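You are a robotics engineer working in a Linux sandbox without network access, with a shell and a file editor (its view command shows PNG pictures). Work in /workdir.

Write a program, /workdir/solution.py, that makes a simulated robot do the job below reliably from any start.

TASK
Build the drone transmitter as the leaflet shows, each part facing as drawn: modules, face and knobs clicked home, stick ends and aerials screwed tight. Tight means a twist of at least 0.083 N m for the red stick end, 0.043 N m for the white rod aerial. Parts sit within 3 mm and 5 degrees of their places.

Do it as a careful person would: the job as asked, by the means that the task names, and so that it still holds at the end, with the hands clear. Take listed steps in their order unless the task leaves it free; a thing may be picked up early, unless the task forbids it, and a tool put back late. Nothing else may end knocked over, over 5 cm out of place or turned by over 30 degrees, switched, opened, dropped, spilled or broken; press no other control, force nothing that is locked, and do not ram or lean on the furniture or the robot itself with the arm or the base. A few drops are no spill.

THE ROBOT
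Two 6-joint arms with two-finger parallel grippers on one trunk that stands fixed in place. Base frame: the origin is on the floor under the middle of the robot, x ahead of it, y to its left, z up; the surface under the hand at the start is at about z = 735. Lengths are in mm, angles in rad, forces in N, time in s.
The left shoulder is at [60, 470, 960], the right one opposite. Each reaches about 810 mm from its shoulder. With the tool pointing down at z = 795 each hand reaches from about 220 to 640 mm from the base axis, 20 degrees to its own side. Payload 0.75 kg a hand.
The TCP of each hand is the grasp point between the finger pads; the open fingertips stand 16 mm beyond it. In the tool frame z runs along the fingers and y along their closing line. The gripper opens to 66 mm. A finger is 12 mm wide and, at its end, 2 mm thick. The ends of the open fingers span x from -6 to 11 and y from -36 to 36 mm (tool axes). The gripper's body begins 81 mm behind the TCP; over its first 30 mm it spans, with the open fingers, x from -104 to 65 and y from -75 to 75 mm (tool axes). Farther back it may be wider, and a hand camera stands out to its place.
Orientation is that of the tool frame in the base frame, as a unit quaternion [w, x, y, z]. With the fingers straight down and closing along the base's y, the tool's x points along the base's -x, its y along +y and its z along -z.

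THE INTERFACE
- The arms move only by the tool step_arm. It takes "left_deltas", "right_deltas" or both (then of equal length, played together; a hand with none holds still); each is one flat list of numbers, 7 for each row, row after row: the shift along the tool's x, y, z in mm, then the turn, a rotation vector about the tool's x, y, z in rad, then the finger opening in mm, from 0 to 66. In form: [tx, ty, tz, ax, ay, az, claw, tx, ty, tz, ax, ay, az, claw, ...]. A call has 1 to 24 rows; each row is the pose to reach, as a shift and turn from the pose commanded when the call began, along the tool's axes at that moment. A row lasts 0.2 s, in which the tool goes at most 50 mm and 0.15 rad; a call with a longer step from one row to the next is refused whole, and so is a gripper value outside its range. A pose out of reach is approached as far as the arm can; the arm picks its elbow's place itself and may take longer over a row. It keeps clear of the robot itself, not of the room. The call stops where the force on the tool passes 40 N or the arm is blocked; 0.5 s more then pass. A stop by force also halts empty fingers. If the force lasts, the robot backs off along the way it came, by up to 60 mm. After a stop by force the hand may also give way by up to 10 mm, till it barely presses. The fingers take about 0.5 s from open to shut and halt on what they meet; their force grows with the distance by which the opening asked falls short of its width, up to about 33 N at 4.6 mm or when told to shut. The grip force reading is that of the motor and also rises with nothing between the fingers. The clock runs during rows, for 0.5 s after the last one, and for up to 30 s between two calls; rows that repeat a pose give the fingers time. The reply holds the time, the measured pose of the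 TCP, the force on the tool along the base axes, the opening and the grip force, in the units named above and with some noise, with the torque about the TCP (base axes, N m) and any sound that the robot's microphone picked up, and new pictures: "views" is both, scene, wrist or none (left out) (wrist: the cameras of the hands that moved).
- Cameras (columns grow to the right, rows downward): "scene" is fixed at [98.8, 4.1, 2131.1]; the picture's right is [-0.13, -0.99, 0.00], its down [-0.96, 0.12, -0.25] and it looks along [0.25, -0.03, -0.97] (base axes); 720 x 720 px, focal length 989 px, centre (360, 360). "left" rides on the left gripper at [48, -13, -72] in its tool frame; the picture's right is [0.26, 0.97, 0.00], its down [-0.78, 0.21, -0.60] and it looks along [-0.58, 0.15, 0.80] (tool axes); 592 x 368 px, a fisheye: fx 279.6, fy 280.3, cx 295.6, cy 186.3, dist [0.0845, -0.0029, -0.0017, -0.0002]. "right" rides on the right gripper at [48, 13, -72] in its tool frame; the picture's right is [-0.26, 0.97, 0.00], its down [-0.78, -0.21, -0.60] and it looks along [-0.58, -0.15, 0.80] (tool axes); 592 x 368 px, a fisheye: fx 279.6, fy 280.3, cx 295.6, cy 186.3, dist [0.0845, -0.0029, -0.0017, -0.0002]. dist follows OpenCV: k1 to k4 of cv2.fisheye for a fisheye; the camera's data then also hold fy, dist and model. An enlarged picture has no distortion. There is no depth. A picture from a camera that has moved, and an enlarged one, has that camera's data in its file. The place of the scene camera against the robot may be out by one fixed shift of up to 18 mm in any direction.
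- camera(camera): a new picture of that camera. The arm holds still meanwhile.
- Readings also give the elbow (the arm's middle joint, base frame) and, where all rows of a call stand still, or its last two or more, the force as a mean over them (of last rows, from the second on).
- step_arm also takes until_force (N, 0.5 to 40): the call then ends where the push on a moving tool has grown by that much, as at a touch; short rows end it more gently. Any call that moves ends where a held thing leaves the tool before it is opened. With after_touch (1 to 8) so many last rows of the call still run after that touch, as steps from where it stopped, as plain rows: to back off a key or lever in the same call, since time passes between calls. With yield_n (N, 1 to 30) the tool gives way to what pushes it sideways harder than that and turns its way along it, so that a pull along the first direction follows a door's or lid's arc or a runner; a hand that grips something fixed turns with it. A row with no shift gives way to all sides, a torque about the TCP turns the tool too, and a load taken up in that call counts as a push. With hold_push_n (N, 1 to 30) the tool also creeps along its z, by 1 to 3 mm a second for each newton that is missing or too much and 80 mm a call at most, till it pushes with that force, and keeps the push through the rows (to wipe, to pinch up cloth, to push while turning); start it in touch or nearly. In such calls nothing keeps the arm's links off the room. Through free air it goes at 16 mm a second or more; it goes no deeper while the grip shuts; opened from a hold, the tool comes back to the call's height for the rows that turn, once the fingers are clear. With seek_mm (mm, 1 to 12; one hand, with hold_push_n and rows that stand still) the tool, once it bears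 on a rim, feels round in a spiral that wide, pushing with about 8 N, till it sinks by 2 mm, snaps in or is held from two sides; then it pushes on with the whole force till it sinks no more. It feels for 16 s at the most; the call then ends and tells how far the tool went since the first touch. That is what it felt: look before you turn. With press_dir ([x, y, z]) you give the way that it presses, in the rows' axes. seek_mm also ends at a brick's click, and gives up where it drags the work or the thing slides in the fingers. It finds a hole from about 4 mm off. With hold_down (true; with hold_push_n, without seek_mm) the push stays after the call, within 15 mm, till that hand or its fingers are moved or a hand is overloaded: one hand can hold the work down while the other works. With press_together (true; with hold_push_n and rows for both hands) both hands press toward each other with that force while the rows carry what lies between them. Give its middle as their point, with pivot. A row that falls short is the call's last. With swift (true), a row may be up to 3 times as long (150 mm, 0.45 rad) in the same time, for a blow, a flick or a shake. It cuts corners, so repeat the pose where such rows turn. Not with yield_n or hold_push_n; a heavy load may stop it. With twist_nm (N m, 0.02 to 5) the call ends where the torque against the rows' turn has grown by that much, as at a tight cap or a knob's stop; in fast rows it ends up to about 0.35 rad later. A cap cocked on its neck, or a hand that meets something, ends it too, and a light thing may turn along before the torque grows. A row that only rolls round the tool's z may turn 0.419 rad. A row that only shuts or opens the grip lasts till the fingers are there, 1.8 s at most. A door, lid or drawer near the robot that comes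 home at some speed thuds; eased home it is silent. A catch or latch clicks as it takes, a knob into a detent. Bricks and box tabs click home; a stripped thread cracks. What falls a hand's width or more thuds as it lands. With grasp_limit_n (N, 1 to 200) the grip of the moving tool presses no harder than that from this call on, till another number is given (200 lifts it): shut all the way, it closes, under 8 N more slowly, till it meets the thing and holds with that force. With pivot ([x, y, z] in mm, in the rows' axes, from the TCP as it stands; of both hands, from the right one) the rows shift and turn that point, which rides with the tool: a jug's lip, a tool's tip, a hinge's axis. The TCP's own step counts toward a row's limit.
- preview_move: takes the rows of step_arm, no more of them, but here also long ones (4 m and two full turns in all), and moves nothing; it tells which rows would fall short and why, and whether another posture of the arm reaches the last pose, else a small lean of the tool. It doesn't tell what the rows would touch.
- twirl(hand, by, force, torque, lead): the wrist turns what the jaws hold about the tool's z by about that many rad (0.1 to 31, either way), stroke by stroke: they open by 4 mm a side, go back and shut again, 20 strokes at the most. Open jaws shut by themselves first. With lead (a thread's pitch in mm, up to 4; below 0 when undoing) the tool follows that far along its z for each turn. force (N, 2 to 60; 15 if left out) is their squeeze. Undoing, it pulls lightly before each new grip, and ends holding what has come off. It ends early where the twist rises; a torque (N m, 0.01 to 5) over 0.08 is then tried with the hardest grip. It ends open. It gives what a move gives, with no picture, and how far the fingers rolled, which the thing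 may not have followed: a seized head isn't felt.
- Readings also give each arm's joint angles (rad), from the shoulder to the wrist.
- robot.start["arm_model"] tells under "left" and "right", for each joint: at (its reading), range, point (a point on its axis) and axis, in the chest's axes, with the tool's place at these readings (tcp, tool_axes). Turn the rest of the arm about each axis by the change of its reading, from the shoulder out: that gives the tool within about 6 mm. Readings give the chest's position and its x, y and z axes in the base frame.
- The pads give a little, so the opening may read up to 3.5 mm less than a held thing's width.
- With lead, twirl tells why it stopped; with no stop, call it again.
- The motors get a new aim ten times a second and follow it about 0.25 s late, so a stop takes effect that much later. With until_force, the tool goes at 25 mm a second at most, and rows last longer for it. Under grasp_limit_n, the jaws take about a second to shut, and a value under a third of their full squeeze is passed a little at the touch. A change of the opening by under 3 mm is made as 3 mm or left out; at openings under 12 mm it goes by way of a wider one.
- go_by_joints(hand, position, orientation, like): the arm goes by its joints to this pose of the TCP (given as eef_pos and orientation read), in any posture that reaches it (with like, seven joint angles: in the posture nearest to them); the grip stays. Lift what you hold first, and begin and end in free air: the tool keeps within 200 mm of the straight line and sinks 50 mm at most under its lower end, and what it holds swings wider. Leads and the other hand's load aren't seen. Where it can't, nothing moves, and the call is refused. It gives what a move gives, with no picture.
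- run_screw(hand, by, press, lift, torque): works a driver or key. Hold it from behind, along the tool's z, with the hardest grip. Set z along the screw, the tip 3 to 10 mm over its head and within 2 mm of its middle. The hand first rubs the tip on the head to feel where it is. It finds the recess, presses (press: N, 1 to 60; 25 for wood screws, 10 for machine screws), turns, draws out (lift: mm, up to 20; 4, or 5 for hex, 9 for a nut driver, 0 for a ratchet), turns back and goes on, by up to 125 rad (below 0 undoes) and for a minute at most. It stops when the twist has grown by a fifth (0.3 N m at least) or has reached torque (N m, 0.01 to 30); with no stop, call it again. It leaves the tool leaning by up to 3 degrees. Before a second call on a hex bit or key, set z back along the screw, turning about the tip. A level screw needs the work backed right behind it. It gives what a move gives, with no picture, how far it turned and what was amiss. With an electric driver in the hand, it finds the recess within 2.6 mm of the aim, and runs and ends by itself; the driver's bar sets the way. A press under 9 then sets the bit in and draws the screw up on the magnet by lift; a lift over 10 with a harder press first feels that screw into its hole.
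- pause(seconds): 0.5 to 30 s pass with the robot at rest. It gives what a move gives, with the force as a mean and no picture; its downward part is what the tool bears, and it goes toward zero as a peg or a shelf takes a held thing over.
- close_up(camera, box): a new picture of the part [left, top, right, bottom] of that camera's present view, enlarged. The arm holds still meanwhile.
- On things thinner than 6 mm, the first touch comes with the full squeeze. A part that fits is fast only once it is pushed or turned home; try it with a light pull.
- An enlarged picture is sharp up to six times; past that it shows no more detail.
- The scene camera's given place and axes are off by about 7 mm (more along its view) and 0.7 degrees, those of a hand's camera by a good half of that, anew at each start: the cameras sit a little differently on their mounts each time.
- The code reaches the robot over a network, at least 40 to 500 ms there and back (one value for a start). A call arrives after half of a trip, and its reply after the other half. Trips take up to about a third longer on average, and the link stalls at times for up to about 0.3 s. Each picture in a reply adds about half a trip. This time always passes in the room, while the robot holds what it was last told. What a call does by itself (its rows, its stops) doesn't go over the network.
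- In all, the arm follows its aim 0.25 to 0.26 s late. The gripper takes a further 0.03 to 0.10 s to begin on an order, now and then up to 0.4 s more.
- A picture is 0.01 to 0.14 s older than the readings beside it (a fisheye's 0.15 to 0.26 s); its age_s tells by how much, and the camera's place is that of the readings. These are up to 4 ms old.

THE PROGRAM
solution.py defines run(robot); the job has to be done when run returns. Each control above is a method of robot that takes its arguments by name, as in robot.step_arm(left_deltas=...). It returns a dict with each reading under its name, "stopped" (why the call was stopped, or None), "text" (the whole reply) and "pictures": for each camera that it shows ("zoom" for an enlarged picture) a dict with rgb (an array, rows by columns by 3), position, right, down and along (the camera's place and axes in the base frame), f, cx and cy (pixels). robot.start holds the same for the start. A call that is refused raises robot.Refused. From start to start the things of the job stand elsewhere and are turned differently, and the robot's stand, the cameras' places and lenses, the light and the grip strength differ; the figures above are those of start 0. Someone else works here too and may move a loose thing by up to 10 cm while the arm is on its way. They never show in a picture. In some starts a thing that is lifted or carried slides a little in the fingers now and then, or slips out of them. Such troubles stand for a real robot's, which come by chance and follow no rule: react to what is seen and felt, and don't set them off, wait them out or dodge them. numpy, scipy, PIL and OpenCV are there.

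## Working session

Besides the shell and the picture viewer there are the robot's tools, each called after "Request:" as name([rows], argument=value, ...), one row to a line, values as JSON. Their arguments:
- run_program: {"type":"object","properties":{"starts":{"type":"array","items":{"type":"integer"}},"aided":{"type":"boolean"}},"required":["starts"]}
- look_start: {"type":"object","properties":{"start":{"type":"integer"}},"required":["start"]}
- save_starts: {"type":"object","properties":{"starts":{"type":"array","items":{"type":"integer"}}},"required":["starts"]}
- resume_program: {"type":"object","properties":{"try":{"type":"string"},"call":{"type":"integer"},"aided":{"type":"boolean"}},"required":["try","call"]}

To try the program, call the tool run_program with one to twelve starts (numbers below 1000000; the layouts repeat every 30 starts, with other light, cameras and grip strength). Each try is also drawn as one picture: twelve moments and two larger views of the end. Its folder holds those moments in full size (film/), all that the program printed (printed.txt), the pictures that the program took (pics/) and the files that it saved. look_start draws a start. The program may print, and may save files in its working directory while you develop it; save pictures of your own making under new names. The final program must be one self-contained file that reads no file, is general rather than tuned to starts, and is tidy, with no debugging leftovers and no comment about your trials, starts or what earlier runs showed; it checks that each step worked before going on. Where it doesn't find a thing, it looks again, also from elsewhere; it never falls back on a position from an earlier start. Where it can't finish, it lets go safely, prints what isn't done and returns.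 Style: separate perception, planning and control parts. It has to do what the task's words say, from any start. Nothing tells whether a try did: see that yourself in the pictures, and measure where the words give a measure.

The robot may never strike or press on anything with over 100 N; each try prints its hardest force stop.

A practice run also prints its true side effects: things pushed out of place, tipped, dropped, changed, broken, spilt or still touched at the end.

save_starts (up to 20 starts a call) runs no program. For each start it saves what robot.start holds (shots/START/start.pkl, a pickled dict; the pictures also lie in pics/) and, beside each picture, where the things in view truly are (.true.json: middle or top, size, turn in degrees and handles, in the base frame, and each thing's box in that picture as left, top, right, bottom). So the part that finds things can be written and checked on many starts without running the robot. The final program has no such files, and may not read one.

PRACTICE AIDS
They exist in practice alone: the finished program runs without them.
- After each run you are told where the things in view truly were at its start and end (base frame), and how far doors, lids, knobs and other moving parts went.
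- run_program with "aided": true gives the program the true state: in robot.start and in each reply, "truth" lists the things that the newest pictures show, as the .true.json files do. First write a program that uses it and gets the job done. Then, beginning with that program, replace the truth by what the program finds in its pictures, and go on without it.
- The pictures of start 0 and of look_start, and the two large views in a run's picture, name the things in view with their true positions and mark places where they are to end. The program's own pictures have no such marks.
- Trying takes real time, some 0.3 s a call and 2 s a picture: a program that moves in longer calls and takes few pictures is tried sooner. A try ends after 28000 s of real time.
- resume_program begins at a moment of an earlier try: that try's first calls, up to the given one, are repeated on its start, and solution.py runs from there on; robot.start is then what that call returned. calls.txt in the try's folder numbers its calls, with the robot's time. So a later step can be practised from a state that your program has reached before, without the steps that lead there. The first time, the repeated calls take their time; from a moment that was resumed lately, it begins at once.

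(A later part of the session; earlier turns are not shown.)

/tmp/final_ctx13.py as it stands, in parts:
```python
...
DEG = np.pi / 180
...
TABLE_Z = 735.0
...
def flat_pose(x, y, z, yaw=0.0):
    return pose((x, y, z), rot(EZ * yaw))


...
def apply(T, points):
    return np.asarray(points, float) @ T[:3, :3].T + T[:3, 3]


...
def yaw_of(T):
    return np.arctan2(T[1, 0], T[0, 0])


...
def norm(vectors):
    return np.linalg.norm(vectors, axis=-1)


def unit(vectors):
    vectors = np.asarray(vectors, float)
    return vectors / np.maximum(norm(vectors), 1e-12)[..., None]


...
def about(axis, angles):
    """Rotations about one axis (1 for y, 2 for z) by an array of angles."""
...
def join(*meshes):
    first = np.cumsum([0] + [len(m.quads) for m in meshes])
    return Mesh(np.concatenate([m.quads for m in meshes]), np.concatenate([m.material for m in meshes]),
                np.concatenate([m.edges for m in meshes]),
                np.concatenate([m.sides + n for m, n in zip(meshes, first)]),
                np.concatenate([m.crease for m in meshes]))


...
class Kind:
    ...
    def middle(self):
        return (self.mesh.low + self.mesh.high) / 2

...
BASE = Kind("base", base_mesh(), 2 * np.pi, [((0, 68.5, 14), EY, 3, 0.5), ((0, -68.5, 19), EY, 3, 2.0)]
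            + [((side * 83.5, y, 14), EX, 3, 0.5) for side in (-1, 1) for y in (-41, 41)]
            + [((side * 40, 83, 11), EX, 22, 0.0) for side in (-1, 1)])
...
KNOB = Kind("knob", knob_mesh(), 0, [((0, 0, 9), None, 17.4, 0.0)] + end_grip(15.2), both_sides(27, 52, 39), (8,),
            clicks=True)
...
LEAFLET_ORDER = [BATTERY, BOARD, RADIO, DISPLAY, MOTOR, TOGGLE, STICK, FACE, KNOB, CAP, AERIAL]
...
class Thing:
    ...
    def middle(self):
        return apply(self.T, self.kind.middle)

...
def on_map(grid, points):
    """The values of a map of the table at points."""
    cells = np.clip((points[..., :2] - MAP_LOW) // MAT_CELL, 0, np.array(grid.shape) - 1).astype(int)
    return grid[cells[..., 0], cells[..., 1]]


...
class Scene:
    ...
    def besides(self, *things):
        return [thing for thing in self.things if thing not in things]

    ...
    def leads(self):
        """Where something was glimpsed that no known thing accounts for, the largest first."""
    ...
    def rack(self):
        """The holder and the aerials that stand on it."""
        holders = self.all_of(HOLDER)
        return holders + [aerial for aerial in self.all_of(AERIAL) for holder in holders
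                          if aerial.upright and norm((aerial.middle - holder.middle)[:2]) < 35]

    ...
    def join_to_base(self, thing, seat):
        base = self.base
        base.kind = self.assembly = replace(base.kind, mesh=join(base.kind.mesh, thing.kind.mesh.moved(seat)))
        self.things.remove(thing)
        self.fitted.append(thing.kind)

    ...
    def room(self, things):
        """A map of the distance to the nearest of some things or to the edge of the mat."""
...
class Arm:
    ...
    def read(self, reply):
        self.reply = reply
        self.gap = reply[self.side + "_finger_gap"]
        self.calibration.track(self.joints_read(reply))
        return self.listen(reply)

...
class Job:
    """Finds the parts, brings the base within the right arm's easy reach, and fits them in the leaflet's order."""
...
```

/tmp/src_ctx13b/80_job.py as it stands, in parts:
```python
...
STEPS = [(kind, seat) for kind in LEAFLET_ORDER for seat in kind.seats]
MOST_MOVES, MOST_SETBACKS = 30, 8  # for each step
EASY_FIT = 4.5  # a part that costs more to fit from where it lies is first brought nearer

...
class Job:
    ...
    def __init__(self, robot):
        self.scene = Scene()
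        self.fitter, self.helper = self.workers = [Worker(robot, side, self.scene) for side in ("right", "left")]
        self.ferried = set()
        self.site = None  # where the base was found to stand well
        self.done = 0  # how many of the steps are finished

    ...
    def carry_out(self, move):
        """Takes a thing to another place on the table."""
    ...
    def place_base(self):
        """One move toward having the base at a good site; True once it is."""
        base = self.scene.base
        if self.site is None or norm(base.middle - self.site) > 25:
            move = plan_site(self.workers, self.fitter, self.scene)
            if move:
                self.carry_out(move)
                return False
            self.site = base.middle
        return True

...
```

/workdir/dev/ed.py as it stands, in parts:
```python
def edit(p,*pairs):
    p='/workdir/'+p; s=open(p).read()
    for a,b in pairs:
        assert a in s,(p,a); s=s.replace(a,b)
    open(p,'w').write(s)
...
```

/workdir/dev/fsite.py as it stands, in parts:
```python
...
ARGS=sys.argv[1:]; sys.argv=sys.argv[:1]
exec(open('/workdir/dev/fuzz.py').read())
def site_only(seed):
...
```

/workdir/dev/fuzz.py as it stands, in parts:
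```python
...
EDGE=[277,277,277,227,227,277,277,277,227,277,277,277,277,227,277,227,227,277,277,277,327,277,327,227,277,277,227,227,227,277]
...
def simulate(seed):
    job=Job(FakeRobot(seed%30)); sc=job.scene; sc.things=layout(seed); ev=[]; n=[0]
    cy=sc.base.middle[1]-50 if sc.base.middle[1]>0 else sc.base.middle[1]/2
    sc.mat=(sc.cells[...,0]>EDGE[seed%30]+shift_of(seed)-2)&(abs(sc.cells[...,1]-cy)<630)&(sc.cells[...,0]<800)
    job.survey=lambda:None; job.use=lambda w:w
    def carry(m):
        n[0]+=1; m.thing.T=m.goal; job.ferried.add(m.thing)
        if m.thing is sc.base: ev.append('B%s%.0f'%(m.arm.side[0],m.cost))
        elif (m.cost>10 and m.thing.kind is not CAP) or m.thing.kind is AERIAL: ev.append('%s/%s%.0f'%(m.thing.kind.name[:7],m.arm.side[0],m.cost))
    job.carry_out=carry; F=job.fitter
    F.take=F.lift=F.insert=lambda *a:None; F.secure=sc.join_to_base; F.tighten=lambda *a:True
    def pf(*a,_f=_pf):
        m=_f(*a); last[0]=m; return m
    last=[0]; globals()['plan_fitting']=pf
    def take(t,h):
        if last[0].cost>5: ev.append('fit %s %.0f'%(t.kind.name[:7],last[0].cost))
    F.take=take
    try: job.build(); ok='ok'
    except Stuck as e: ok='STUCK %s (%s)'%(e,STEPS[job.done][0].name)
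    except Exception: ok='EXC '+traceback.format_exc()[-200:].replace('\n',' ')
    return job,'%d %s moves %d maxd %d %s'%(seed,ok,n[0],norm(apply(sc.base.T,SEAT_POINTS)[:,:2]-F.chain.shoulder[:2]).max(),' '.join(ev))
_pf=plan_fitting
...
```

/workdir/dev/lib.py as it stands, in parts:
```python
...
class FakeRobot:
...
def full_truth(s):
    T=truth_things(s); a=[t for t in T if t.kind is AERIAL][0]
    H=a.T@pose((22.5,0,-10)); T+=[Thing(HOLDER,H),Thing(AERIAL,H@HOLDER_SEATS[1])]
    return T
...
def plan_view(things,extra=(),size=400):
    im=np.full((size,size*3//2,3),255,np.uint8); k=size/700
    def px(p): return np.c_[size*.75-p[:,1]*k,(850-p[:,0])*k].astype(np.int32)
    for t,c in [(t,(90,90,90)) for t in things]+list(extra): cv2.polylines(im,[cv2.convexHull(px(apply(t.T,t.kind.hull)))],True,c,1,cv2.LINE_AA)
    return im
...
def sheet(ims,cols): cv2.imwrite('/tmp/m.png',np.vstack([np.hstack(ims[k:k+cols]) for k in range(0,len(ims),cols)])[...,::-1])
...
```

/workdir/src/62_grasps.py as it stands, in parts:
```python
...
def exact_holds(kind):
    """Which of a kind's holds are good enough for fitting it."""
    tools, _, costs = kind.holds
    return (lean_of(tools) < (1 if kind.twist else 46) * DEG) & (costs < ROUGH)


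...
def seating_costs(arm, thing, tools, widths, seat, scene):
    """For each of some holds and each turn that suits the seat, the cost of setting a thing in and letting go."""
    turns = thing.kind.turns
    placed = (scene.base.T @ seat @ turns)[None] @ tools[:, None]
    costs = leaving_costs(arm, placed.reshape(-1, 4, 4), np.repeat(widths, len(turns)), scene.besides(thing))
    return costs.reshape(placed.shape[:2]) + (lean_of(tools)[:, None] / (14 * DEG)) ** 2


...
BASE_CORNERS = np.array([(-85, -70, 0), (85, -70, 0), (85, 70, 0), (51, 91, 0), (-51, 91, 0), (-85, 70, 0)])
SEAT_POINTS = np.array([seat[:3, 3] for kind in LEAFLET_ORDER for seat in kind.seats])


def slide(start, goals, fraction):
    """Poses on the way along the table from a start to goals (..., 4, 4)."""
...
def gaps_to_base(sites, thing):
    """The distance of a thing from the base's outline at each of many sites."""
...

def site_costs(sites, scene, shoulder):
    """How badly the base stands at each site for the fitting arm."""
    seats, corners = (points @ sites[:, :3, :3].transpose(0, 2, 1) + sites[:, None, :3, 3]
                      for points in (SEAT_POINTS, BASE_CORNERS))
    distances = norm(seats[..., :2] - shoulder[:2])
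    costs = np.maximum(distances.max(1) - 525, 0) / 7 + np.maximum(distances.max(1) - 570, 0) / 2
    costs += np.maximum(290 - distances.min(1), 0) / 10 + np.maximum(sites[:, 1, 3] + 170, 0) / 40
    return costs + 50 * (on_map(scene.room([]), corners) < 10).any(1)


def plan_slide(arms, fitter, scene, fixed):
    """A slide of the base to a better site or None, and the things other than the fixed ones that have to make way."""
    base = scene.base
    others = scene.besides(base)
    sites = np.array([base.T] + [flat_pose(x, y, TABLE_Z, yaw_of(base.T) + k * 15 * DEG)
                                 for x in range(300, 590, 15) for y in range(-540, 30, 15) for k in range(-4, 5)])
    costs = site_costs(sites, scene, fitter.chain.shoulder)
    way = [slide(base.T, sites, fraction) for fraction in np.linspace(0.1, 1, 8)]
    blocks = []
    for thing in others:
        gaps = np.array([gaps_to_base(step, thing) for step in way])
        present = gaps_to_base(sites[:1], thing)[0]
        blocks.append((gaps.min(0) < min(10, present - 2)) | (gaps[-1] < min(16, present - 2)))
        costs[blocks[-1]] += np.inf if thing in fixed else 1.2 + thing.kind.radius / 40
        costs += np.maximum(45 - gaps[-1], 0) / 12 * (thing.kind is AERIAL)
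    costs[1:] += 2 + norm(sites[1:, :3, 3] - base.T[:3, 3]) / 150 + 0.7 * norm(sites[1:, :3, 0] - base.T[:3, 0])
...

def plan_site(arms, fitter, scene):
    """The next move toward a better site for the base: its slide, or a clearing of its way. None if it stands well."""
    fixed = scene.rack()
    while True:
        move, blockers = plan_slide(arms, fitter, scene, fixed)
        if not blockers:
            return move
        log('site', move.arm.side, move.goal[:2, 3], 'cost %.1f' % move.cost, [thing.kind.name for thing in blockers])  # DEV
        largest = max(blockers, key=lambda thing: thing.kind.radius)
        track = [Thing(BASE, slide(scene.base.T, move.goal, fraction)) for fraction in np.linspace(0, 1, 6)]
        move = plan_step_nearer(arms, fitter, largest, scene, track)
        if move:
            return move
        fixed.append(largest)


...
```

View /tmp/m.png

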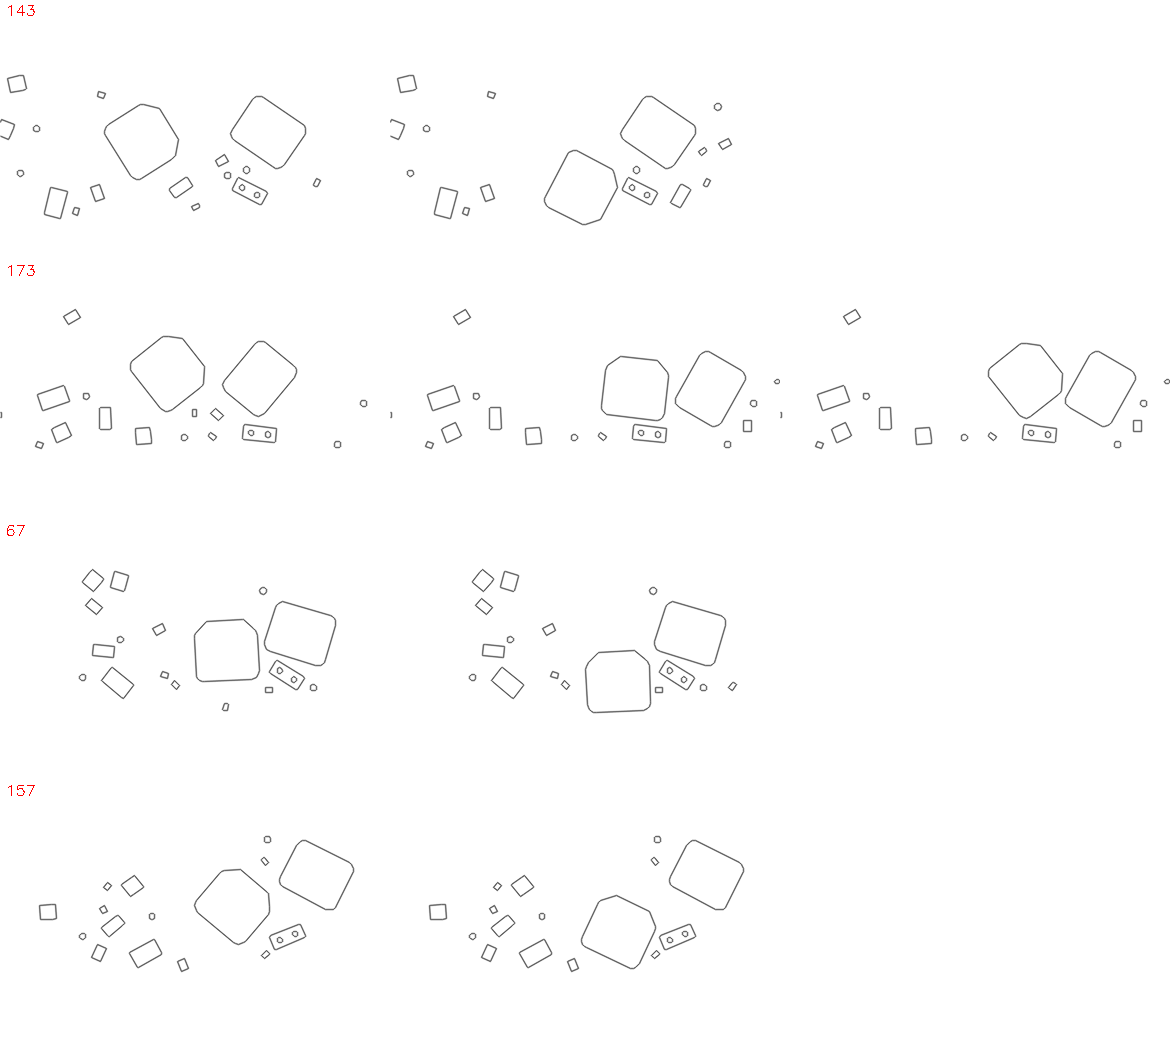

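```bash
cd /workdir; sed -n 1,80p src/27_kinds.py; sed -n 105,161p src/27_kinds.py
```

```text
@dataclass(eq=False)
class Kind:
    """A kind of part: its shape, the ways to hold it, and how it goes into the transmitter."""
    name: str
    mesh: Mesh
    period: float  # the turn about z after which it looks the same; 0 if it is round
    grips: list = ()  # (spot between the fingers, closing direction or None for any level one, width, cost)
    seats: list = ()  # its poses in the base's frame
    gates: tuple = (7.9,)  # how far above its seat it meets the things that guide it
    clicks: bool = False
    twist: float = 0.0  # the least twist (N m) with which it is screwed tight
    thread: float = 0.0  # how far it turns on its way down
    squeeze: float = 200.0  # the grip (N) with which it is tightened; the fingers slip before it comes to harm
    shallow: tuple = ()  # the widths of the grips with so little hold that the fingertips first have to touch down
    lies: bool = False  # it is found on its side
    favour: float = 1.0  # its weight against kinds that look much like it

    @cached_property
    def middle(self):
        return (self.mesh.low + self.mesh.high) / 2

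    @cached_property
    def radius(self):
        return norm(self.mesh.quads.reshape(-1, 3)[:, :2]).max()

    @cached_property
    def size(self):
        return norm(self.hull - self.middle).max()

    @cached_property
    def hull(self):
        corners = self.mesh.quads.reshape(-1, 3)
        return corners[ConvexHull(corners).vertices]

    @cached_property
    def skin(self):
        return self.mesh.surface(max(6.0, self.radius / 6))

    @cached_property
    def turns(self):
        """The turns about z that leave it looking the same."""
        return np.array([flat_pose(0, 0, 0, yaw) for yaw in np.arange(0, 2 * np.pi - 1e-6, self.period or 15 * DEG)])

    @cached_property
    def rests(self):
        """The ways it can lie, as rotations with the yaw after which they repeat; the usual one first."""
        sides = [(rot(EY * np.pi / 2) @ rot(EZ * turn), 2 * np.pi)
                 for turn in np.arange(0, max(self.period, 1) - 0.1, np.pi / 2)]
        upright, over = [(np.eye(3), self.period)], [(rot(EX * np.pi), self.period)]
        if self.radius > 45:
            return upright
        return sides + upright + over if self.lies else upright + sides + over

    def resting(self, middle, rotation):
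        """Its pose on the table with its middle over a point."""
        return pose((*(middle - rotation @ self.middle)[:2], TABLE_Z - (self.hull @ rotation[2]).min()), rotation)

    @cached_property
    def holds(self):
        """All poses of the tool in the part's frame that grip it, with the widths and costs of these grips."""
        tools, widths, costs = [], [], []
        for spot, closing, width, cost in self.grips:
            ways = [heading(k * 15 * DEG) for k in range(24)] if closing is None else [closing, -closing]
            for way, lean in itertools.product(ways, np.r_[-180:180:10, -135:180:90] * DEG):
                along = EX if way[2] else -EZ
                R = rot(way * lean) @ np.c_[np.cross(way, along), way, along]
                pinch = PINCH * (0, 1, 1) if self.twist and lean == 0 else PINCH  # it is to be on the wrist's axis
                tools.append(pose(spot - R @ pinch, R))
                widths.append(width)
                costs.append(cost)
        return np.array(tools), np.array(widths), np.array(costs)


THREAD_LEAD = 0.7 / (2 * np.pi)  # mm for each rad
ROUGH = 2.5  # the cost of a grip that is only good for moving a thing about


def box_grips(z, size_x, size_y, cost=0.0):
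MOTOR = Kind("motor", motor_mesh(), 0, [((0, 0, 16), None, 16, 0.0)] + end_grip(26), both_sides(56, -43, 6))
TOGGLE = Kind("toggle switch", toggle_mesh(), np.pi,
              box_grips(21, 18, 14) + [((0, 0, 37), None, 6.4, 2 * ROUGH)] + end_grip(52.3), both_sides(56, 51, 6))
STICK = Kind("stick unit", stick_mesh(), np.pi, box_grips(22, 43.5, 39.5) + [((0, 0, 51), None, 4, ROUGH)],
             both_sides(52, 8, 6))
FACE = Kind("face", face_mesh(), 2 * np.pi, [((0, 25, 26), EY, 23.6, 0.0), ((0, 25, 26), EX, 15.6, 1.0)],
            [pose((0, 0, 20))], (23, 6.5), clicks=True)
KNOB = Kind("knob", knob_mesh(), 0, [((0, 0, 9), None, 17.4, 0.0)] + end_grip(15.2), both_sides(27, 52, 39), (8,),
            clicks=True)
CAP = Kind("stick end", cap_mesh(), 0, [((0, 0, 8), None, 12.3, 0.0)] + end_grip(18),
           both_sides(52, 8, 50.6), (9.1,), twist=0.083, thread=8 * np.pi, lies=True)
AERIAL = Kind("aerial", aerial_mesh(), 0, [((0, 0, 48), None, 13.9, 0.0)], both_sides(40, 81, 20), (7.8,),
              twist=0.043, thread=12 * np.pi, squeeze=24.0)
HOLDER = Kind("aerial holder", holder_mesh(), np.pi)
HOLDER_SEATS = both_sides(22.5, 0, 10)
LOADED_HOLDERS = [HOLDER] + [
    Kind(f"holder with {count} aerials", join(HOLDER.mesh, *map(AERIAL.mesh.moved, HOLDER_SEATS[:count])),
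         2 * np.pi / count, favour=1.15 ** count) for count in (1, 2)]
LEAFLET_ORDER = [BATTERY, BOARD, RADIO, DISPLAY, MOTOR, TOGGLE, STICK, FACE, KNOB, CAP, AERIAL]
KINDS = [BASE, HOLDER] + LEAFLET_ORDER  # DEV


@dataclass(eq=False)
class Thing:
    kind: Kind
    T: np.ndarray

    @property
    def mesh(self):
        return self.kind.mesh.moved(self.T)

    @property
    def middle(self):
        return apply(self.T, self.kind.middle)

    @property
    def upright(self):
        return self.T[2, 2] > 0.95

    @property
    def slope(self):
        """The rotation vector that would lay it flat on the side that is most nearly down."""
        up = self.T[2, :3]
        side = np.abs(up) == np.abs(up).max() if self.kind.period or abs(up[2]) > 0.7 else (1, 1, 0)
        return turn_between(self.T[:3, :3] @ unit(up * side), EZ)

    @property
    def askew(self):
        return norm(self.slope) > 0.12

    @property
    def bottom(self):
        return apply(self.T, self.kind.hull)[:, 2].min()

    @property
    def on_table(self):
        return self.bottom < TABLE_Z + 4
```

```bash
cd /workdir; sed -n 1,234p src/75_worker.py
```

```text
# =============================================================================
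# Control: looking for things, taking them, leaving them, fitting them
# =============================================================================

EMPTY_GAP = 1.0  # fingers that shut farther hold nothing
SPIN_LIMIT, LAST_STROKE = 2.7, 0.55
TWIST_MARGIN, FIRM_READINGS = 0.045, 3  # a part is tight once so many readings pass its twist by this much (N m)


class Setback(Exception):
    """A step did not go as planned; the job looks again and plans anew."""


class Worker(Arm):
    """An arm that handles the things of a scene."""

    def __init__(self, robot, side, scene):
        super().__init__(robot, side)
        self.scene = scene
        self.parked = False
        self.taken_from, self.held_gap = None, 0.0
        self.unturned = 0.0  # how far the part that was last started on a thread has yet to turn

    def look(self, points=None, margin=12):
        view = super().look(points, margin)
        view.mat_map = self.scene.mat
        return view

    def go(self, poses, pace=1.0):
        done = self.glide(poses, pace)
        self.check_load()
        if not done:
            raise Setback("the arm was stopped")

    def travel(self, goal):
        self.parked = False
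        self.go(route(self, goal, self.scene.besides(self.load)))
        self.fix_aim()

    def straight(self, goal, pace=0.35):
        step = difference(goal, self.tool)
        count = 1 + int(norm(step[:3]) / 12)
        self.go([nudged(self.tool, step * k / count) for k in range(1, count + 1)], pace)

    def park(self):
        if not self.parked:
            self.travel(pose(self.chain.shoulder + (300, 0, 60), TOOL_DOWN))
        self.parked = True

    @property
    def slipped(self):
        return self.load is not None and self.gap < max(self.held_gap - 2.5, EMPTY_GAP)

    def check_load(self):
        """Gives up a load that has slipped, unless the shutting fingers have caught it again by its top."""
        if not self.slipped:
            return
        thing, T = self.load, self.tool @ self.grasp
        if self.gap < EMPTY_GAP:
            self.load, self.opening = None, FULL_GAP
            self.scene.forget(thing)
        else:
            fall = apply(T, thing.kind.hull)[:, 2].max() - apply(self.tool, PINCH)[2] - 4
            self.grasp, self.held_gap = inverse(self.tool) @ shifted(T, -EZ * max(fall, 0)), self.gap
            self.measure_load(self.look(apply(self.tool @ self.grasp, thing.kind.hull), 30), 4.0)
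        raise Setback(f"the {thing.kind.name} slipped")

    def scan(self, any_rest=False, least_support=FAIR_SUPPORT):
        """Brings the scene up to date with what can be seen from here."""
        scene, view = self.scene, self.look()
        if not view.located:
            return
        scene.note_mat(view)
        for thing in scene.things:
            if thing is not self.load and has_gone(view, thing):
                log('gone', thing.kind.name)  # DEV
                scene.forget(thing)
        tried = []
        while True:
            blobs = [blob for blob in find_blobs(view, scene.things) if scene.expected(blob.middle, any_rest)
                     and all(norm(blob.middle - point) > 3 for point in tried)]
            blob = max(blobs, key=lambda blob: (blob.whole, blob.area), default=None)
            if blob is None or not blob.whole:
                scene.glimpses += blobs
                return
            tried.append(blob.middle)
            zoom = self.look(blob.corners, 8)
            if zoom.inside(zoom.project(blob.corners), -25).all():
                kinds, others = scene.expected(blob.middle, any_rest), scene.around(blob.middle, 90)
                thing = identify(zoom, blob, kinds, others, any_rest, least_support)
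                log('blob', blob.middle, int(blob.area), thing and (thing.kind.name, thing.middle, yaw_of(thing.T) / DEG), level=1)  # DEV
                if thing:
                    scene.add(thing)
                else:
                    scene.glimpses.append(blob)

    def rummage(self, kind, point):
        """Looks for a part on and against the things around a point; a view from aside has to bear a find out."""
        view, others = self.look(), self.scene.around(point, 200)
        finds = [find_astray(self.look(spot + SQUARE * (kind.size + 12), 4), kind, spot, others)
                 for spot in suspects(view, kind, point, others)]
        log('rummage', kind.name, [int(100 * merit) for merit, _ in finds])  # DEV
        keep('suspects', view, kind, Estimate(pose(point), None), Estimate(None, None), others)  # DEV
        finds = [(support, thing) for support, thing in finds if thing and not self.scene.accounts_for(thing)]
        for _, thing in sorted(finds, key=lambda find: -find[0])[:2]:
            aside = viewpoint(self, thing.middle + 100 * unit(self.tool[:3, 1] * (1, 1, 0)), 170 + kind.size)
            if aside is not None and kind in self.scene.lacking():
                self.travel(aside)
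                self.look()
                keep('rummage', view, kind, Estimate(pose(point), None), Estimate(thing.T, None), others)  # DEV
                _, thing = fit_astray(self.look(apply(thing.T, kind.hull), 20), kind, [thing.T], view.T[:3, 3], others)
                log('rummage', thing and (thing.middle, thing.T[2, :3]))  # DEV
                if thing and not self.scene.accounts_for(thing):
                    keep('rummage', view, kind, Estimate(pose(point), None), Estimate(thing.T, None), others)  # DEV
                    self.scene.add(thing)

    def locate(self, thing, shift):
        self.measure(thing, self.look(apply(thing.T, thing.kind.hull), 8 + 4 * shift), shift)

    def measure(self, thing, view, shift):
        """Measures where a thing stands, if that is within some mm of where it should."""
        scene, others = self.scene, self.scene.around(thing.middle, 60, thing)
        if thing.kind is scene.assembly:
            T = refind_base(view, thing, others, shift)
        else:
            T = refind(view, thing, others, shift, scene.astray(thing))
        thing.kind is scene.assembly or log('  locate', thing.kind.name, T is not None and difference(T, thing.T), level=1)  # DEV
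        if T is None:
            scene.forget(thing)
            raise Setback(f"the {thing.kind.name} is not where it was")
        thing.T = T

    def take(self, thing, hold):
        """Grips a thing where it lies; a hold that goes wrong is shunned from then on."""
        log('take', self.side, thing.kind.name, thing.middle, 'lean %.0f' % (lean_of(thing.T @ hold.tools) / DEG), 'cost %.1f' % hold.costs)  # DEV
        self.failures.append(thing.T @ hold.tools)
        self.reach_for(thing, hold)
        self.grip(0, grasp_limit_n=200)
        log('  gap %.1f of %.1f' % (self.gap, hold.widths), self.miss(thing.T @ hold.tools, PINCH), level=1)  # DEV
        if not -4.5 < self.gap - hold.widths < 2.5:
            self.grip(hold.openings)
            self.withdraw()
            raise Setback(f"the {thing.kind.name} was not gripped well")
        self.failures.pop()
        self.load, self.taken_from, self.held_gap = thing, thing.T, self.gap
        self.grasp = squared(inverse(self.tool) @ thing.T, hold.tools)

    def reach_for(self, thing, hold):
        """Brings the open fingers around a thing, measuring its place twice on the way."""
        planned = thing.T

        def tool(height=0.0):
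            return backed(thing.T @ hold.tools, height)

        self.opening = hold.openings
        self.travel(tool(CARRY_HEIGHT))
        self.look()
        self.locate(thing, 3.0)
        if norm(rotvec(thing.T @ inverse(planned))) > 0.25 or norm(thing.T[:3, 3] - planned[:3, 3]) > 15:
            raise Setback(f"the {thing.kind.name} lies otherwise")
        self.straight(tool(clearance(thing, tool(), hold.openings)))
        self.look()
        self.locate(thing, 1.5)
        if norm(rotvec(thing.T @ inverse(planned))) > 0.4:
            raise Setback(f"the {thing.kind.name} lies otherwise")
        self.settle(tool(clearance(thing, tool(), hold.openings)), across=1.0, upright=3, turn=2 * DEG, yaw=2 * DEG)
        self.straight(tool(1.0))
        self.settle(tool(), across=0.7, upright=1.0, turn=1.2 * DEG, yaw=1.5 * DEG)
        log('  at grip', self.miss(tool(), PINCH), level=1)  # DEV
        if norm(self.miss(tool(), PINCH)[:3]) > 4:
            self.withdraw()
            raise Setback(f"the fingers do not get around the {thing.kind.name}")
        if hold.widths in thing.kind.shallow:
            self.press(tool(), PINCH, 1.5)

    def lift(self):
        self.straight(shifted(self.tool, EZ * 12))
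        self.straight(shifted(self.tool, EZ * 25), 0.6)
        self.measure_load(self.look(apply(self.tool @ self.grasp, self.load.kind.hull), 20), 2.0)

    def measure_load(self, view, slack):
        """Measures how the load sits in the fingers."""
        kind = self.load.kind
        prior = in_fingers(self.tool, self.grasp, kind, slack)
        others = self.scene.around(self.load.middle, 60, self.load)
        found = wary_fit(view, kind.mesh, prior, others)
        grasp = inverse(self.tool) @ found.T
        log('  load support %.2f' % found.support, difference(grasp, self.grasp), level=1)  # DEV
        keep('load', view, kind, prior, found, others)  # DEV
        if found.support > 0.25:
            self.grasp, self.load.T = grasp, found.T

    def let_go(self):
        self.relax()
        self.load.T, self.load = self.tool @ self.grasp, None
        self.grip(self.held_gap + RELEASE_ROOM + 2)

    def withdraw(self):
        self.straight(backed(self.tool, 20))
        self.straight(backed(self.tool, CARRY_HEIGHT - 20), 0.8)

    def leave(self, goal):
        """Puts the load down at a pose on the table; if that goes wrong, the pose is shunned from then on."""
        thing = self.load
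        log('leave', thing.kind.name, goal[:3, 3], goal[2, 2])  # DEV
        self.failures.append(goal @ inverse(self.grasp))
        self.travel(shifted(goal, EZ * CARRY_HEIGHT) @ inverse(self.grasp))
        self.scan()
        if on_map(self.scene.room(self.scene.besides(thing)), apply(goal, thing.kind.hull)).min() == 0:
            raise Setback(f"there is no room for the {thing.kind.name}")
        self.straight(shifted(goal, EZ * 10) @ inverse(self.grasp), 0.6)
        self.look()
        self.measure_load(self.look(apply(self.load.T, thing.kind.hull), 20), 2.0)
        tool = goal @ inverse(self.grasp)
        self.settle(shifted(tool, EZ * 6), self.foot, across=2.0, turn=1.5 * DEG, yaw=4 * DEG)
        if self.press(tool, self.foot, 4) > 7.5:
            raise Setback(f"the {thing.kind.name} does not come down on the table")
        self.failures.pop()
        self.let_go()
        self.withdraw()
        thing.T = laid_flat(thing.T, goal)
        self.look()
        self.locate(thing, 2.0)

    def put_down(self):
        """Gets rid of the load, if there is one."""
        if self.load and self.load.kind is self.scene.assembly:
            self.let_go()
            self.withdraw()
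        elif self.load:
            self.leave(plan_put_down(self, self.scene))
```

```bash
cd /workdir; cat > /tmp/t3.py <<'E'
exec(open('/workdir/dev/lib.py').read())
job=Job(FakeRobot(20)); F=job.fitter; sc=job.scene
for kind in LEAFLET_ORDER:
    tools,widths,costs=kind.holds; ok=exact_holds(kind); out=[]
    for d in range(520,631,10):
        seat=kind.seats[0]; p=F.chain.shoulder[:2]+d*unit(np.array([1.,1.]))
        B=flat_pose(*(p-seat[:2,3]),TABLE_Z,0); sc.things=[Thing(BASE,B)]
        c=seating_costs(F,Thing(kind,B),tools[ok],widths[ok],seat,sc).min(1)+costs[ok]
        out.append('%5.1f'%c.min())
    print('%-15s'%kind.name,' '.join(out))
print(' '*15,' '.join('%5d'%d for d in range(520,631,10)))
E
python3 /tmp/t3.py
```

```text
battery           1.5   1.5   1.5   1.6   1.9   2.1   2.2   2.6   3.1   4.0   4.5   5.2
board             1.5   1.5   1.5   1.5   1.6   1.8   2.0   2.2   2.5   2.9   3.6   4.3
radio module      0.0   0.0   0.0   0.1   0.4   0.6   0.7   1.1   1.6   2.4   3.0   3.6
display module    0.0   0.0   0.0   0.1   0.4   0.6   0.7   1.1   1.6   2.4   3.0   3.6
motor             0.0   0.0   0.0   0.1   0.4   0.6   0.7   0.9   1.3   1.8   2.4   2.7
toggle switch     0.0   0.0   0.0   0.1   0.4   0.8   1.0   1.4   1.8   2.5   3.3   4.0
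stick unit        0.0   0.0   0.0   0.1   0.4   0.6   0.7   1.1   1.6   2.4   3.0   3.6
face              0.0   0.1   0.4   0.6   0.7   1.1   1.6   2.2   2.9   3.6   4.6   6.1
knob              0.0   0.0   0.0   0.1   0.4   0.5   0.5   0.7   1.1   1.6   2.1   2.4
stick end         0.0   0.0   0.0   0.1   0.4   0.8   1.4   2.2   inf   inf   inf   inf
aerial            0.0   0.0   0.0   0.1   0.4   0.9   1.5   2.3   inf   inf   inf   inf
                  520   530   540   550   560   570   580   590   600   610   620   630
```

```bash
cd /workdir; python3 - <<'E'
exec(open('dev/ed.py').read())
edit('src/62_grasps.py',
("SEAT_POINTS = np.array([seat[:3, 3] for kind in LEAFLET_ORDER for seat in kind.seats])\n","FARTHEST_SEAT = 570.0  # from the shoulder; beyond it the hand soon cannot stand upright over a seat\n"),
('''def site_costs(sites, scene, shoulder):
    """How badly the base stands at each site for the fitting arm."""
    seats, corners = (points @ sites[:, :3, :3].transpose(0, 2, 1) + sites[:, None, :3, 3]
                      for points in (SEAT_POINTS, BASE_CORNERS))
    distances = norm(seats[..., :2] - shoulder[:2])
    costs = np.maximum(distances.max(1) - 525, 0) / 7 + np.maximum(distances.max(1) - 570, 0) / 2
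''','''def site_costs(sites, seats, scene, shoulder):
    """How badly the base stands at each site for an arm that has to reach some seats, the first of them next."""
    seats, corners = (points @ sites[:, :3, :3].transpose(0, 2, 1) + sites[:, None, :3, 3]
                      for points in (seats[:, :3, 3], BASE_CORNERS))
    distances = norm(seats[..., :2] - shoulder[:2])
    costs = np.maximum(distances.max(1) - 525, 0) / 7
    costs += (np.maximum(distances.max(1) - FARTHEST_SEAT, 0) + np.maximum(distances[:, 0] - FARTHEST_SEAT, 0)) / 2
'''),
("def plan_slide(arms, fitter, scene, fixed):","def plan_slide(arms, fitter, seats, scene, fixed):"),
("costs = site_costs(sites, scene, fitter.chain.shoulder)","costs = site_costs(sites, seats, scene, fitter.chain.shoulder)"),
("def plan_site(arms, fitter, scene):","def plan_site(arms, fitter, seats, scene):"),
("plan_slide(arms, fitter, scene, fixed)\n","plan_slide(arms, fitter, seats, scene, fixed)\n"),
)
edit('src/80_job.py',
('''        """One move toward having the base at a good site; True once it is."""
        base = self.scene.base
        if self.site is None or norm(base.middle - self.site) > 25:
            move = plan_site(self.workers, self.fitter, self.scene)
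            if move:
                self.carry_out(move)
                return False
            self.site = base.middle
''','''        """One move toward having the base at a good site for the steps that are left; True once it is."""
        base, seats = self.scene.base, np.array([seat for _, seat in STEPS[self.done:]])
        too_far = norm((base.T @ seats[0])[:2, 3] - self.fitter.chain.shoulder[:2]) > FARTHEST_SEAT
        if too_far or self.site is None or norm(base.T[:3, 3] - self.site) > 25:
            move = plan_site(self.workers, self.fitter, seats, self.scene)
            if move:
                self.carry_out(move)
                return False
            self.site = base.T[:3, 3]
'''))
edit('dev/fuzz.py',
("norm(apply(sc.base.T,SEAT_POINTS)[:,:2]-F.chain.shoulder[:2]).max()","max(far)"),
("F.secure=sc.join_to_base;","far=[0]; F.secure=lambda t,s:(far.append(norm((sc.base.T@s)[:2,3]-F.chain.shoulder[:2])),sc.join_to_base(t,s));"),
("ev.append('B%s%.0f'%(m.arm.side[0],m.cost))","ev.append('B%s%.0f@%d'%(m.arm.side[0],m.cost,job.done))"),
)
E
(timeout 560 python3 dev/fuzz.py - 20 50 60 67 68 70 76 80 86 > /tmp/s1a.txt 2>&1 &  timeout 560 python3 dev/fuzz.py - 87 110 143 157 160 161 170 173 177 > /tmp/s1b.txt 2>&1; wait); cat /tmp/s1a.txt /tmp/s1b.txt | cut -c1-250
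```

```text
20 ok moves 17 maxd 567 Br11@0 board/l10 15s
50 ok moves 18 maxd 555 Bl37@0 board/r16 radio m/l10 Br29@6 Br10@6 stick u/l14 stick u/l14 24s
60 ok moves 15 maxd 565 Br10@0 15s
67 STUCK one step takes too many moves (board) moves 34 maxd 480 Br31@0 battery/l12 board/l18 board/l18 board/l18 board/l18 board/l18 board/l18 board/l18 board/l18 board/l18 board/l18 board/l18 board/l18 board/l18 board/l18 board/l18 board/l18 board/
68 ok moves 14 maxd 564 Br11@0 16s
70 ok moves 13 maxd 564 Br10@0 board/l10 8s
76 ok moves 15 maxd 571 Br11@0 15s
80 ok moves 13 maxd 569 Br12@0 12s
86 ok moves 16 maxd 567 Br11@0 14s
87 ok moves 17 maxd 587 Br22@0 board/l12 16s
110 ok moves 15 maxd 571 Br17@0 16s
143 ok moves 17 maxd 578 Bl51@0 board/l15 motor/l18 fit motor 13 Bl49@6 Bl14@6 stick u/l11 stick u/l14 17s
157 ok moves 18 maxd 550 Br34@0 battery/l18 fit battery 6 Br32@4 Br27@6 Br8@6 stick u/l11 stick u/l10 17s
160 ok moves 13 maxd 562 Br10@0 board/l10 13s
161 ok moves 14 maxd 570 Br13@0 11s
170 ok moves 19 maxd 568 Br13@0 22s
173 ok moves 18 maxd 624 Bl59@0 Br62@8 face/r18 Br4@8 fit face 10 21s
177 ok moves 18 maxd 566 Br28@0 board/l14 display/l13 Br35@4 Br29@4 Br11@5 stick u/l13 17s
```

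```bash
cd /workdir; cat > /tmp/t4.py <<'E'
import sys; S=int(sys.argv[1]); N=int(sys.argv[2]); sys.argv=sys.argv[:1]
exec(open('/workdir/dev/fuzz.py').read())
MOST_MOVES=N; ims=[]
_ph=plan_handover; _ps=plan_site
def wrap_(f):
    def g(*a):
        m=f(*a); sc=[x for x in a if isinstance(x,Scene)][0]
        if m: print(m.arm.side,m.thing.kind.name,m.thing.middle[:2].round(),m.goal[:2,3].round(),'%.1f'%m.cost); ims.append(plan_view(sc.things,[(Thing(m.thing.kind,m.goal),(255,0,0)),(m.thing,(0,0,255))],size=260))
        return m
    return g
plan_handover=wrap_(_ph); plan_site=wrap_(_ps)
print(simulate(S)[1][:200]); ims=(ims+[ims[0]*0+255]*12)[:12]; sheet(ims,3)
E
python3 /tmp/t4.py 67 6 | head -30
```

```text
right stick end [346. -82.] [ 395. -393.] 10.1
right base [498. -85.] [405. -90.] 30.6
right toggle switch [406.  52.] [ 542. -458.] 2.1
left battery [497. 247.] [382.  43.] 11.9
left board [411. 208.] [422. 182.] 18.2
left board [422. 182.] [422. 182.] 18.0
left board [422. 182.] [422. 182.] 18.0
left board [422. 182.] [422. 182.] 18.0
left board [422. 182.] [422. 182.] 18.0
left board [422. 182.] [422. 182.] 18.0
67 STUCK one step takes too many moves (board) moves 10 maxd 480 Br31@0 battery/l12 board/l18 board/l18 board/l18 board/l18 board/l18 board/l18
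```

View /tmp/m.png

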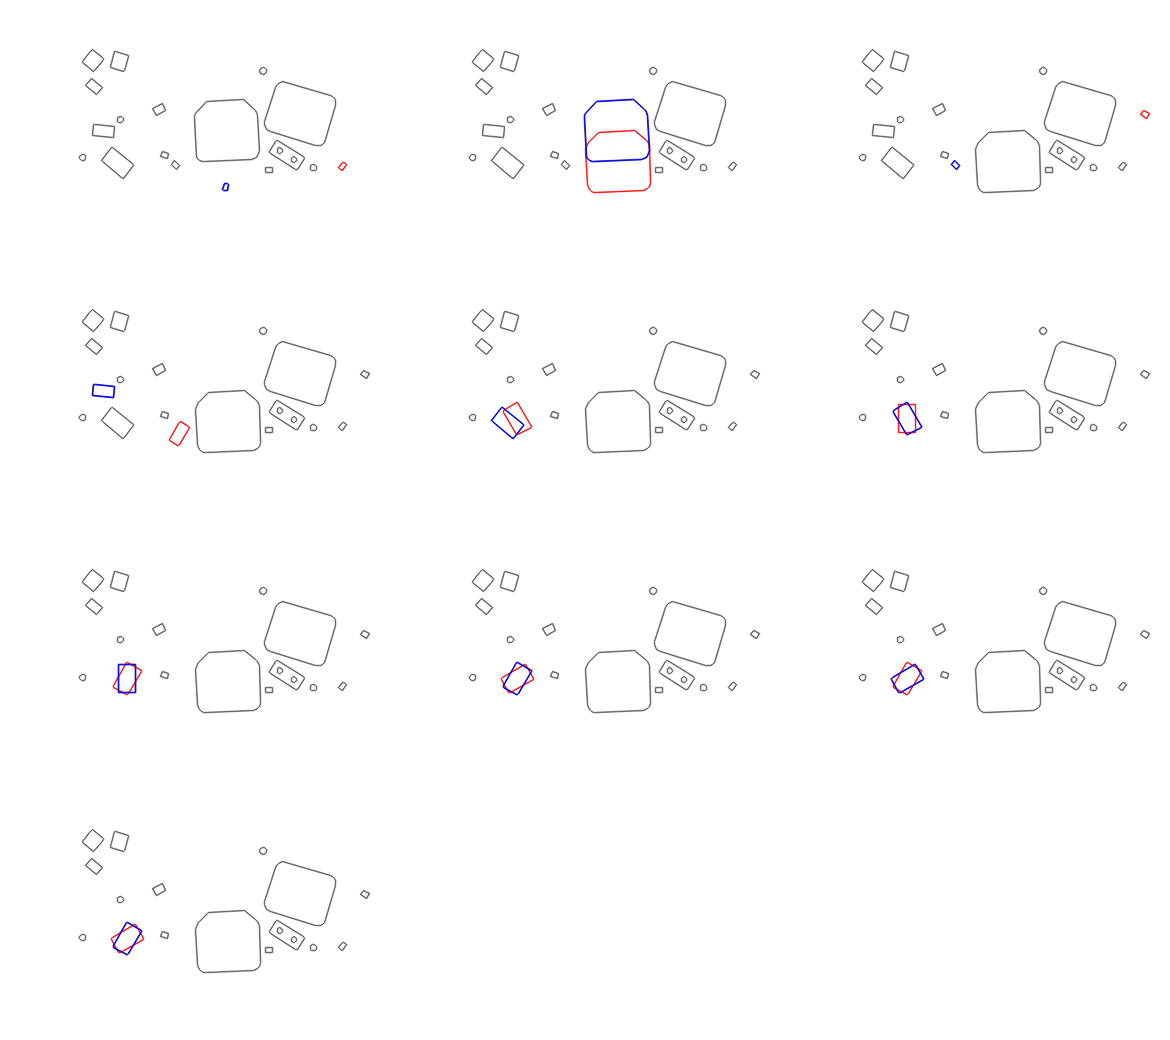

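```bash
cd /workdir; cp -r src /tmp/src_C; cat src/00_head.py; grep -n "def about" -A12 src/10_geometry.py; grep -n "def flat_pose" -A4 src/10_geometry.py; grep -n "def pose" -A6 src/10_geometry.py; grep -n "def norm" -A3 src/*.py
```

```text
"""Builds the drone transmitter of the leaflet with two soft arms.

Sections: geometry, shapes of the parts, perception, planning, control, the job.
Lengths are in mm, angles in rad. A pose is a 4 x 4 matrix.
"""
import itertools
from contextlib import suppress
from dataclasses import dataclass, replace
from functools import cached_property

import cv2
import numpy as np
from scipy.spatial import ConvexHull
from scipy.spatial.transform import Rotation

cv2.setNumThreads(1)

27:def flat_pose(x, y, z, yaw=0.0):
28-    return pose((x, y, z), rot(EZ * yaw))
29-
30-
31-def inverse(T):
19:def pose(position=(0, 0, 0), rotation=None):
20-    T = np.eye(4)
21-    T[:3, 3] = position
22-    if rotation is not None:
23-        T[:3, :3] = rotation
24-    return T
25-
src/10_geometry.py:62:def norm(vectors):
src/10_geometry.py-63-    return np.linalg.norm(vectors, axis=-1)
src/10_geometry.py-64-
src/10_geometry.py-65-
```

```bash
cd /workdir; grep -n "def about" -A12 src/*.py | head -20; python3 - <<'E'
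exec(open('dev/ed.py').read())
edit('src/00_head.py',("from scipy.spatial import ConvexHull\n","from scipy.ndimage import grey_erosion\nfrom scipy.spatial import ConvexHull\n"))
s=open('src/62_grasps.py').read()
a=s.index('def site_costs'); b=s.index('    way = [slide(base.T, sites, fraction)')
s=s[:a]+'''def at_sites(sites, points):
    """Where points of the base lie with the base at each of many sites."""
    return points @ sites[:, :3, :3].transpose(0, 2, 1) + sites[:, None, :3, 3]


def overhangs(sites, scene):
    return (on_map(scene.room([]), at_sites(sites, BASE_CORNERS)) < 10).any(1)


def site_costs(sites, seats, scene, shoulder):
    """How badly the base stands at each site for an arm that has to reach some seats, the first of them next."""
    distances = norm(at_sites(sites, seats[:, :3, 3])[..., :2] - shoulder[:2])
    costs = np.maximum(distances.max(1) - 525, 0) / 7
    costs += (np.maximum(distances.max(1) - FARTHEST_SEAT, 0) + np.maximum(distances[:, 0] - FARTHEST_SEAT, 0)) / 2
    costs += np.maximum(290 - distances.min(1), 0) / 10 + np.maximum(sites[:, 1, 3] + 170, 0) / 40
    return costs + 50 * overhangs(sites, scene)


def prospects(sites, costs, scene):
    """For each site of the grid, the least cost that further slides round the rack lead to, with that of their way."""
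    free = ~overhangs(sites, scene) & np.all([gaps_to_base(sites, thing) > 16 for thing in scene.rack()], 0)
    free, costs = free.reshape(SITE_GRID.shape[1:]), costs.reshape(SITE_GRID.shape[1:])
    free[0] = free[:, 0] = False
    along_x, along_y, turn = np.indices((3, 3, 3)) - 1
    way = 0.25 * np.hypot(along_x, along_y) + 0.4 * np.abs(turn)
    for _ in range(50):
        costs = grey_erosion(np.where(free, costs, np.inf), structure=-way, mode="wrap")
    return costs.ravel()


def sites_to_slide_to(seats, scene, shoulder, detours):
    """The base's site, then those that one slide may reach, and their costs; a detour counts by where it leads."""
    base = scene.base
    x, y, turns = SITE_GRID.reshape(3, -1)
    sites = np.tile(flat_pose(0, 0, TABLE_Z), (len(x), 1, 1))
    sites[:, :2, 3], sites[:, :3, :3] = np.c_[x, y], about(2, yaw_of(base.T) + turns)
    costs = site_costs(sites, seats, scene, shoulder)
    if detours:
        onward = prospects(sites, costs, scene)
        present = onward[(norm(sites[:, :3, 3] - base.T[:3, 3]) + 100 * np.abs(turns)).argmin()]
        costs = np.where(onward < present - 1, np.minimum(costs, onward + DETOUR_COST), costs)
    near = np.abs(turns) < 61 * DEG
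    return np.r_[base.T[None], sites[near]], np.r_[site_costs(base.T[None], seats, scene, shoulder), costs[near]]


def plan_slide(arms, sites, costs, scene, fixed):
    """A slide of the base to a better site or None, and the things other than the fixed ones that have to make way."""
    base, costs = scene.base, costs.copy()
    others = scene.besides(base)
'''+s[b:]
open('src/62_grasps.py','w').write(s)
edit('src/62_grasps.py',
("FARTHEST_SEAT = 570.0","SITE_GRID = np.mgrid[285:600:15, -555:180:15, -12:12] * np.reshape([1, 1, 15 * DEG], (3, 1, 1, 1))  # x, y, turn\nDETOUR_COST = 6.0\nFARTHEST_SEAT = 570.0"),
("def plan_site(arms, fitter, seats, scene):","def plan_site(arms, fitter, seats, scene, detours):"),
("    fixed = scene.rack()\n","    sites, costs = sites_to_slide_to(seats, scene, fitter.chain.shoulder, detours)\n    fixed = scene.rack()\n"),
("plan_slide(arms, fitter, seats, scene, fixed)\n","plan_slide(arms, sites, costs, scene, fixed)\n"))
edit('src/80_job.py',
("plan_site(self.workers, self.fitter, seats, self.scene)","plan_site(self.workers, self.fitter, seats, self.scene, self.slides < MOST_DETOURS)"),
("            if move:\n                self.carry_out(move)\n                return False\n            self.site = base.T[:3, 3]\n","            if move:\n                self.slides += move.thing is base\n                self.carry_out(move)\n                return False\n            self.site, self.slides = base.T[:3, 3], 0\n"),
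("        self.done = 0 ","        self.slides = 0  # how often it has been slid since\n        self.done = 0 "),
("EASY_FIT = 4.5","MOST_DETOURS = 4\nEASY_FIT = 4.5"))
E
cat > /tmp/t9.py <<'E'
import sys; X0=list(map(int,sys.argv[1:])); sys.argv=sys.argv[:1]
exec(open('/workdir/dev/fuzz.py').read())
def layout(seed):
    T=full_truth(20); return T+[Thing(KNOB,flat_pose(505,-440,735))]
for x0 in X0:
    EDGE[20]=x0; t0=time.time(); job,txt=simulate(20); print(x0,txt,job.scene.base.T[:2,3],'%.0fs'%(time.time()-t0))
E
(timeout 560 python3 dev/fuzz.py - 20 50 60 67 68 70 76 80 86 > /tmp/s1a.txt 2>&1 &  timeout 560 python3 dev/fuzz.py - 87 110 143 157 160 161 170 173 177 > /tmp/s1b.txt 2>&1; wait); cat /tmp/s1a.txt /tmp/s1b.txt | cut -c1-250; python3 /tmp/t9.py 317 327 337 | cut -c1-250
```

```text
src/15_kinematics.py:10:def about(axis, angles):
src/15_kinematics.py-11-    """Rotations about one axis (1 for y, 2 for z) by an array of angles."""
src/15_kinematics.py-12-    angles = np.asarray(angles, float)
src/15_kinematics.py-13-    R = np.zeros(angles.shape + (3, 3))
src/15_kinematics.py-14-    i, j = (axis + 1) % 3, (axis + 2) % 3
src/15_kinematics.py-15-    R[..., axis, axis] = 1
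src/15_kinematics.py-16-    R[..., i, i] = R[..., j, j] = np.cos(angles)
src/15_kinematics.py-17-    R[..., j, i], R[..., i, j] = np.sin(angles), -np.sin(angles)
src/15_kinematics.py-18-    return R
src/15_kinematics.py-19-
src/15_kinematics.py-20-
src/15_kinematics.py-21-class Chain:
src/15_kinematics.py-22-    """Waist, shoulder, elbow and a wrist of three joints, with the measures of the arm's model."""
20 ok moves 17 maxd 567 Br11@0 board/l10 15s
50 ok moves 26 maxd 555 Br15@0 Br15@0 Br36@0 Bl16@0 Br35@0 board/l18 board/r11 Bl15@4 Bl34@4 Bl15@6 Bl29@6 Br10@6 stick u/l14 stick u/l14 33s
60 ok moves 15 maxd 565 Br10@0 15s
67 STUCK one step takes too many moves (board) moves 34 maxd 480 Br31@0 battery/l12 board/l18 board/l18 board/l18 board/l18 board/l18 board/l18 board/l18 board/l18 board/l18 board/l18 board/l18 board/l18 board/l18 board/l18 board/l18 board/l18 board/
68 ok moves 14 maxd 564 Br11@0 16s
70 ok moves 13 maxd 564 Br10@0 board/l10 8s
76 ok moves 15 maxd 571 Br11@0 15s
80 ok moves 15 maxd 570 Br14@0 Br13@0 board/l12 Br5@5 14s
86 ok moves 16 maxd 567 Br11@0 13s
87 ok moves 19 maxd 529 Br22@0 board/l12 Br13@7 Br6@7 15s
110 ok moves 16 maxd 571 Br15@0 Br13@0 16s
143 STUCK one step takes too many moves (board) moves 38 maxd 562 Bl14@0 Bl49@0 Bl13@0 Bl49@0 board/l19 board/l18 board/l18 board/l18 board/l18 board/l18 board/l18 board/l18 board/l18 board/l18 board/l18 board/l18 board/l18 board/l18 board/l18 board/
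157 ok moves 23 maxd 550 Br15@0 Br33@0 Br15@0 Br33@0 battery/l16 Br15@6 face/r14 Br11@6 Br3@6 fit face 6 21s
160 ok moves 13 maxd 562 Br10@0 board/l10 12s
161 ok moves 14 maxd 570 Br13@0 12s
170 ok moves 22 maxd 561 Br15@0 Br13@0 Br13@0 board/l11 29s
173 STUCK one step takes too many moves (battery) moves 30 maxd 0 Bl15@0 Br13@0 Br65@0 Br13@0 Br64@0 battery/l18 battery/l18 battery/l18 battery/l18 battery/l18 battery/l18 battery/l18 battery/l18 battery/l18 battery/l18 battery/l18 battery/l18 batte
177 ok moves 18 maxd 566 Br28@0 board/l14 display/l13 Br35@4 Br29@4 Br11@5 stick u/l13 16s
317 20 ok moves 21 maxd 566 Br14@0 Br14@0 Br20@0 Br14@0 Br19@0 board/l20 Br14@6 [420. -90.] 26s
327 20 ok moves 23 maxd 539 Br14@0 Br14@0 Br27@0 Br14@0 Br26@0 battery/l10 board/l24 board/r10 Br14@6 Br7@6 stick u/l11 [ 450. -105.] 29s
337 20 ok moves 22 maxd 560 Br14@0 Br14@0 Br30@0 Br14@0 Br29@0 Br25@0 board/l19 Br10@5 stick u/l12 stick u/l13 [ 450. -105.] 24s
```

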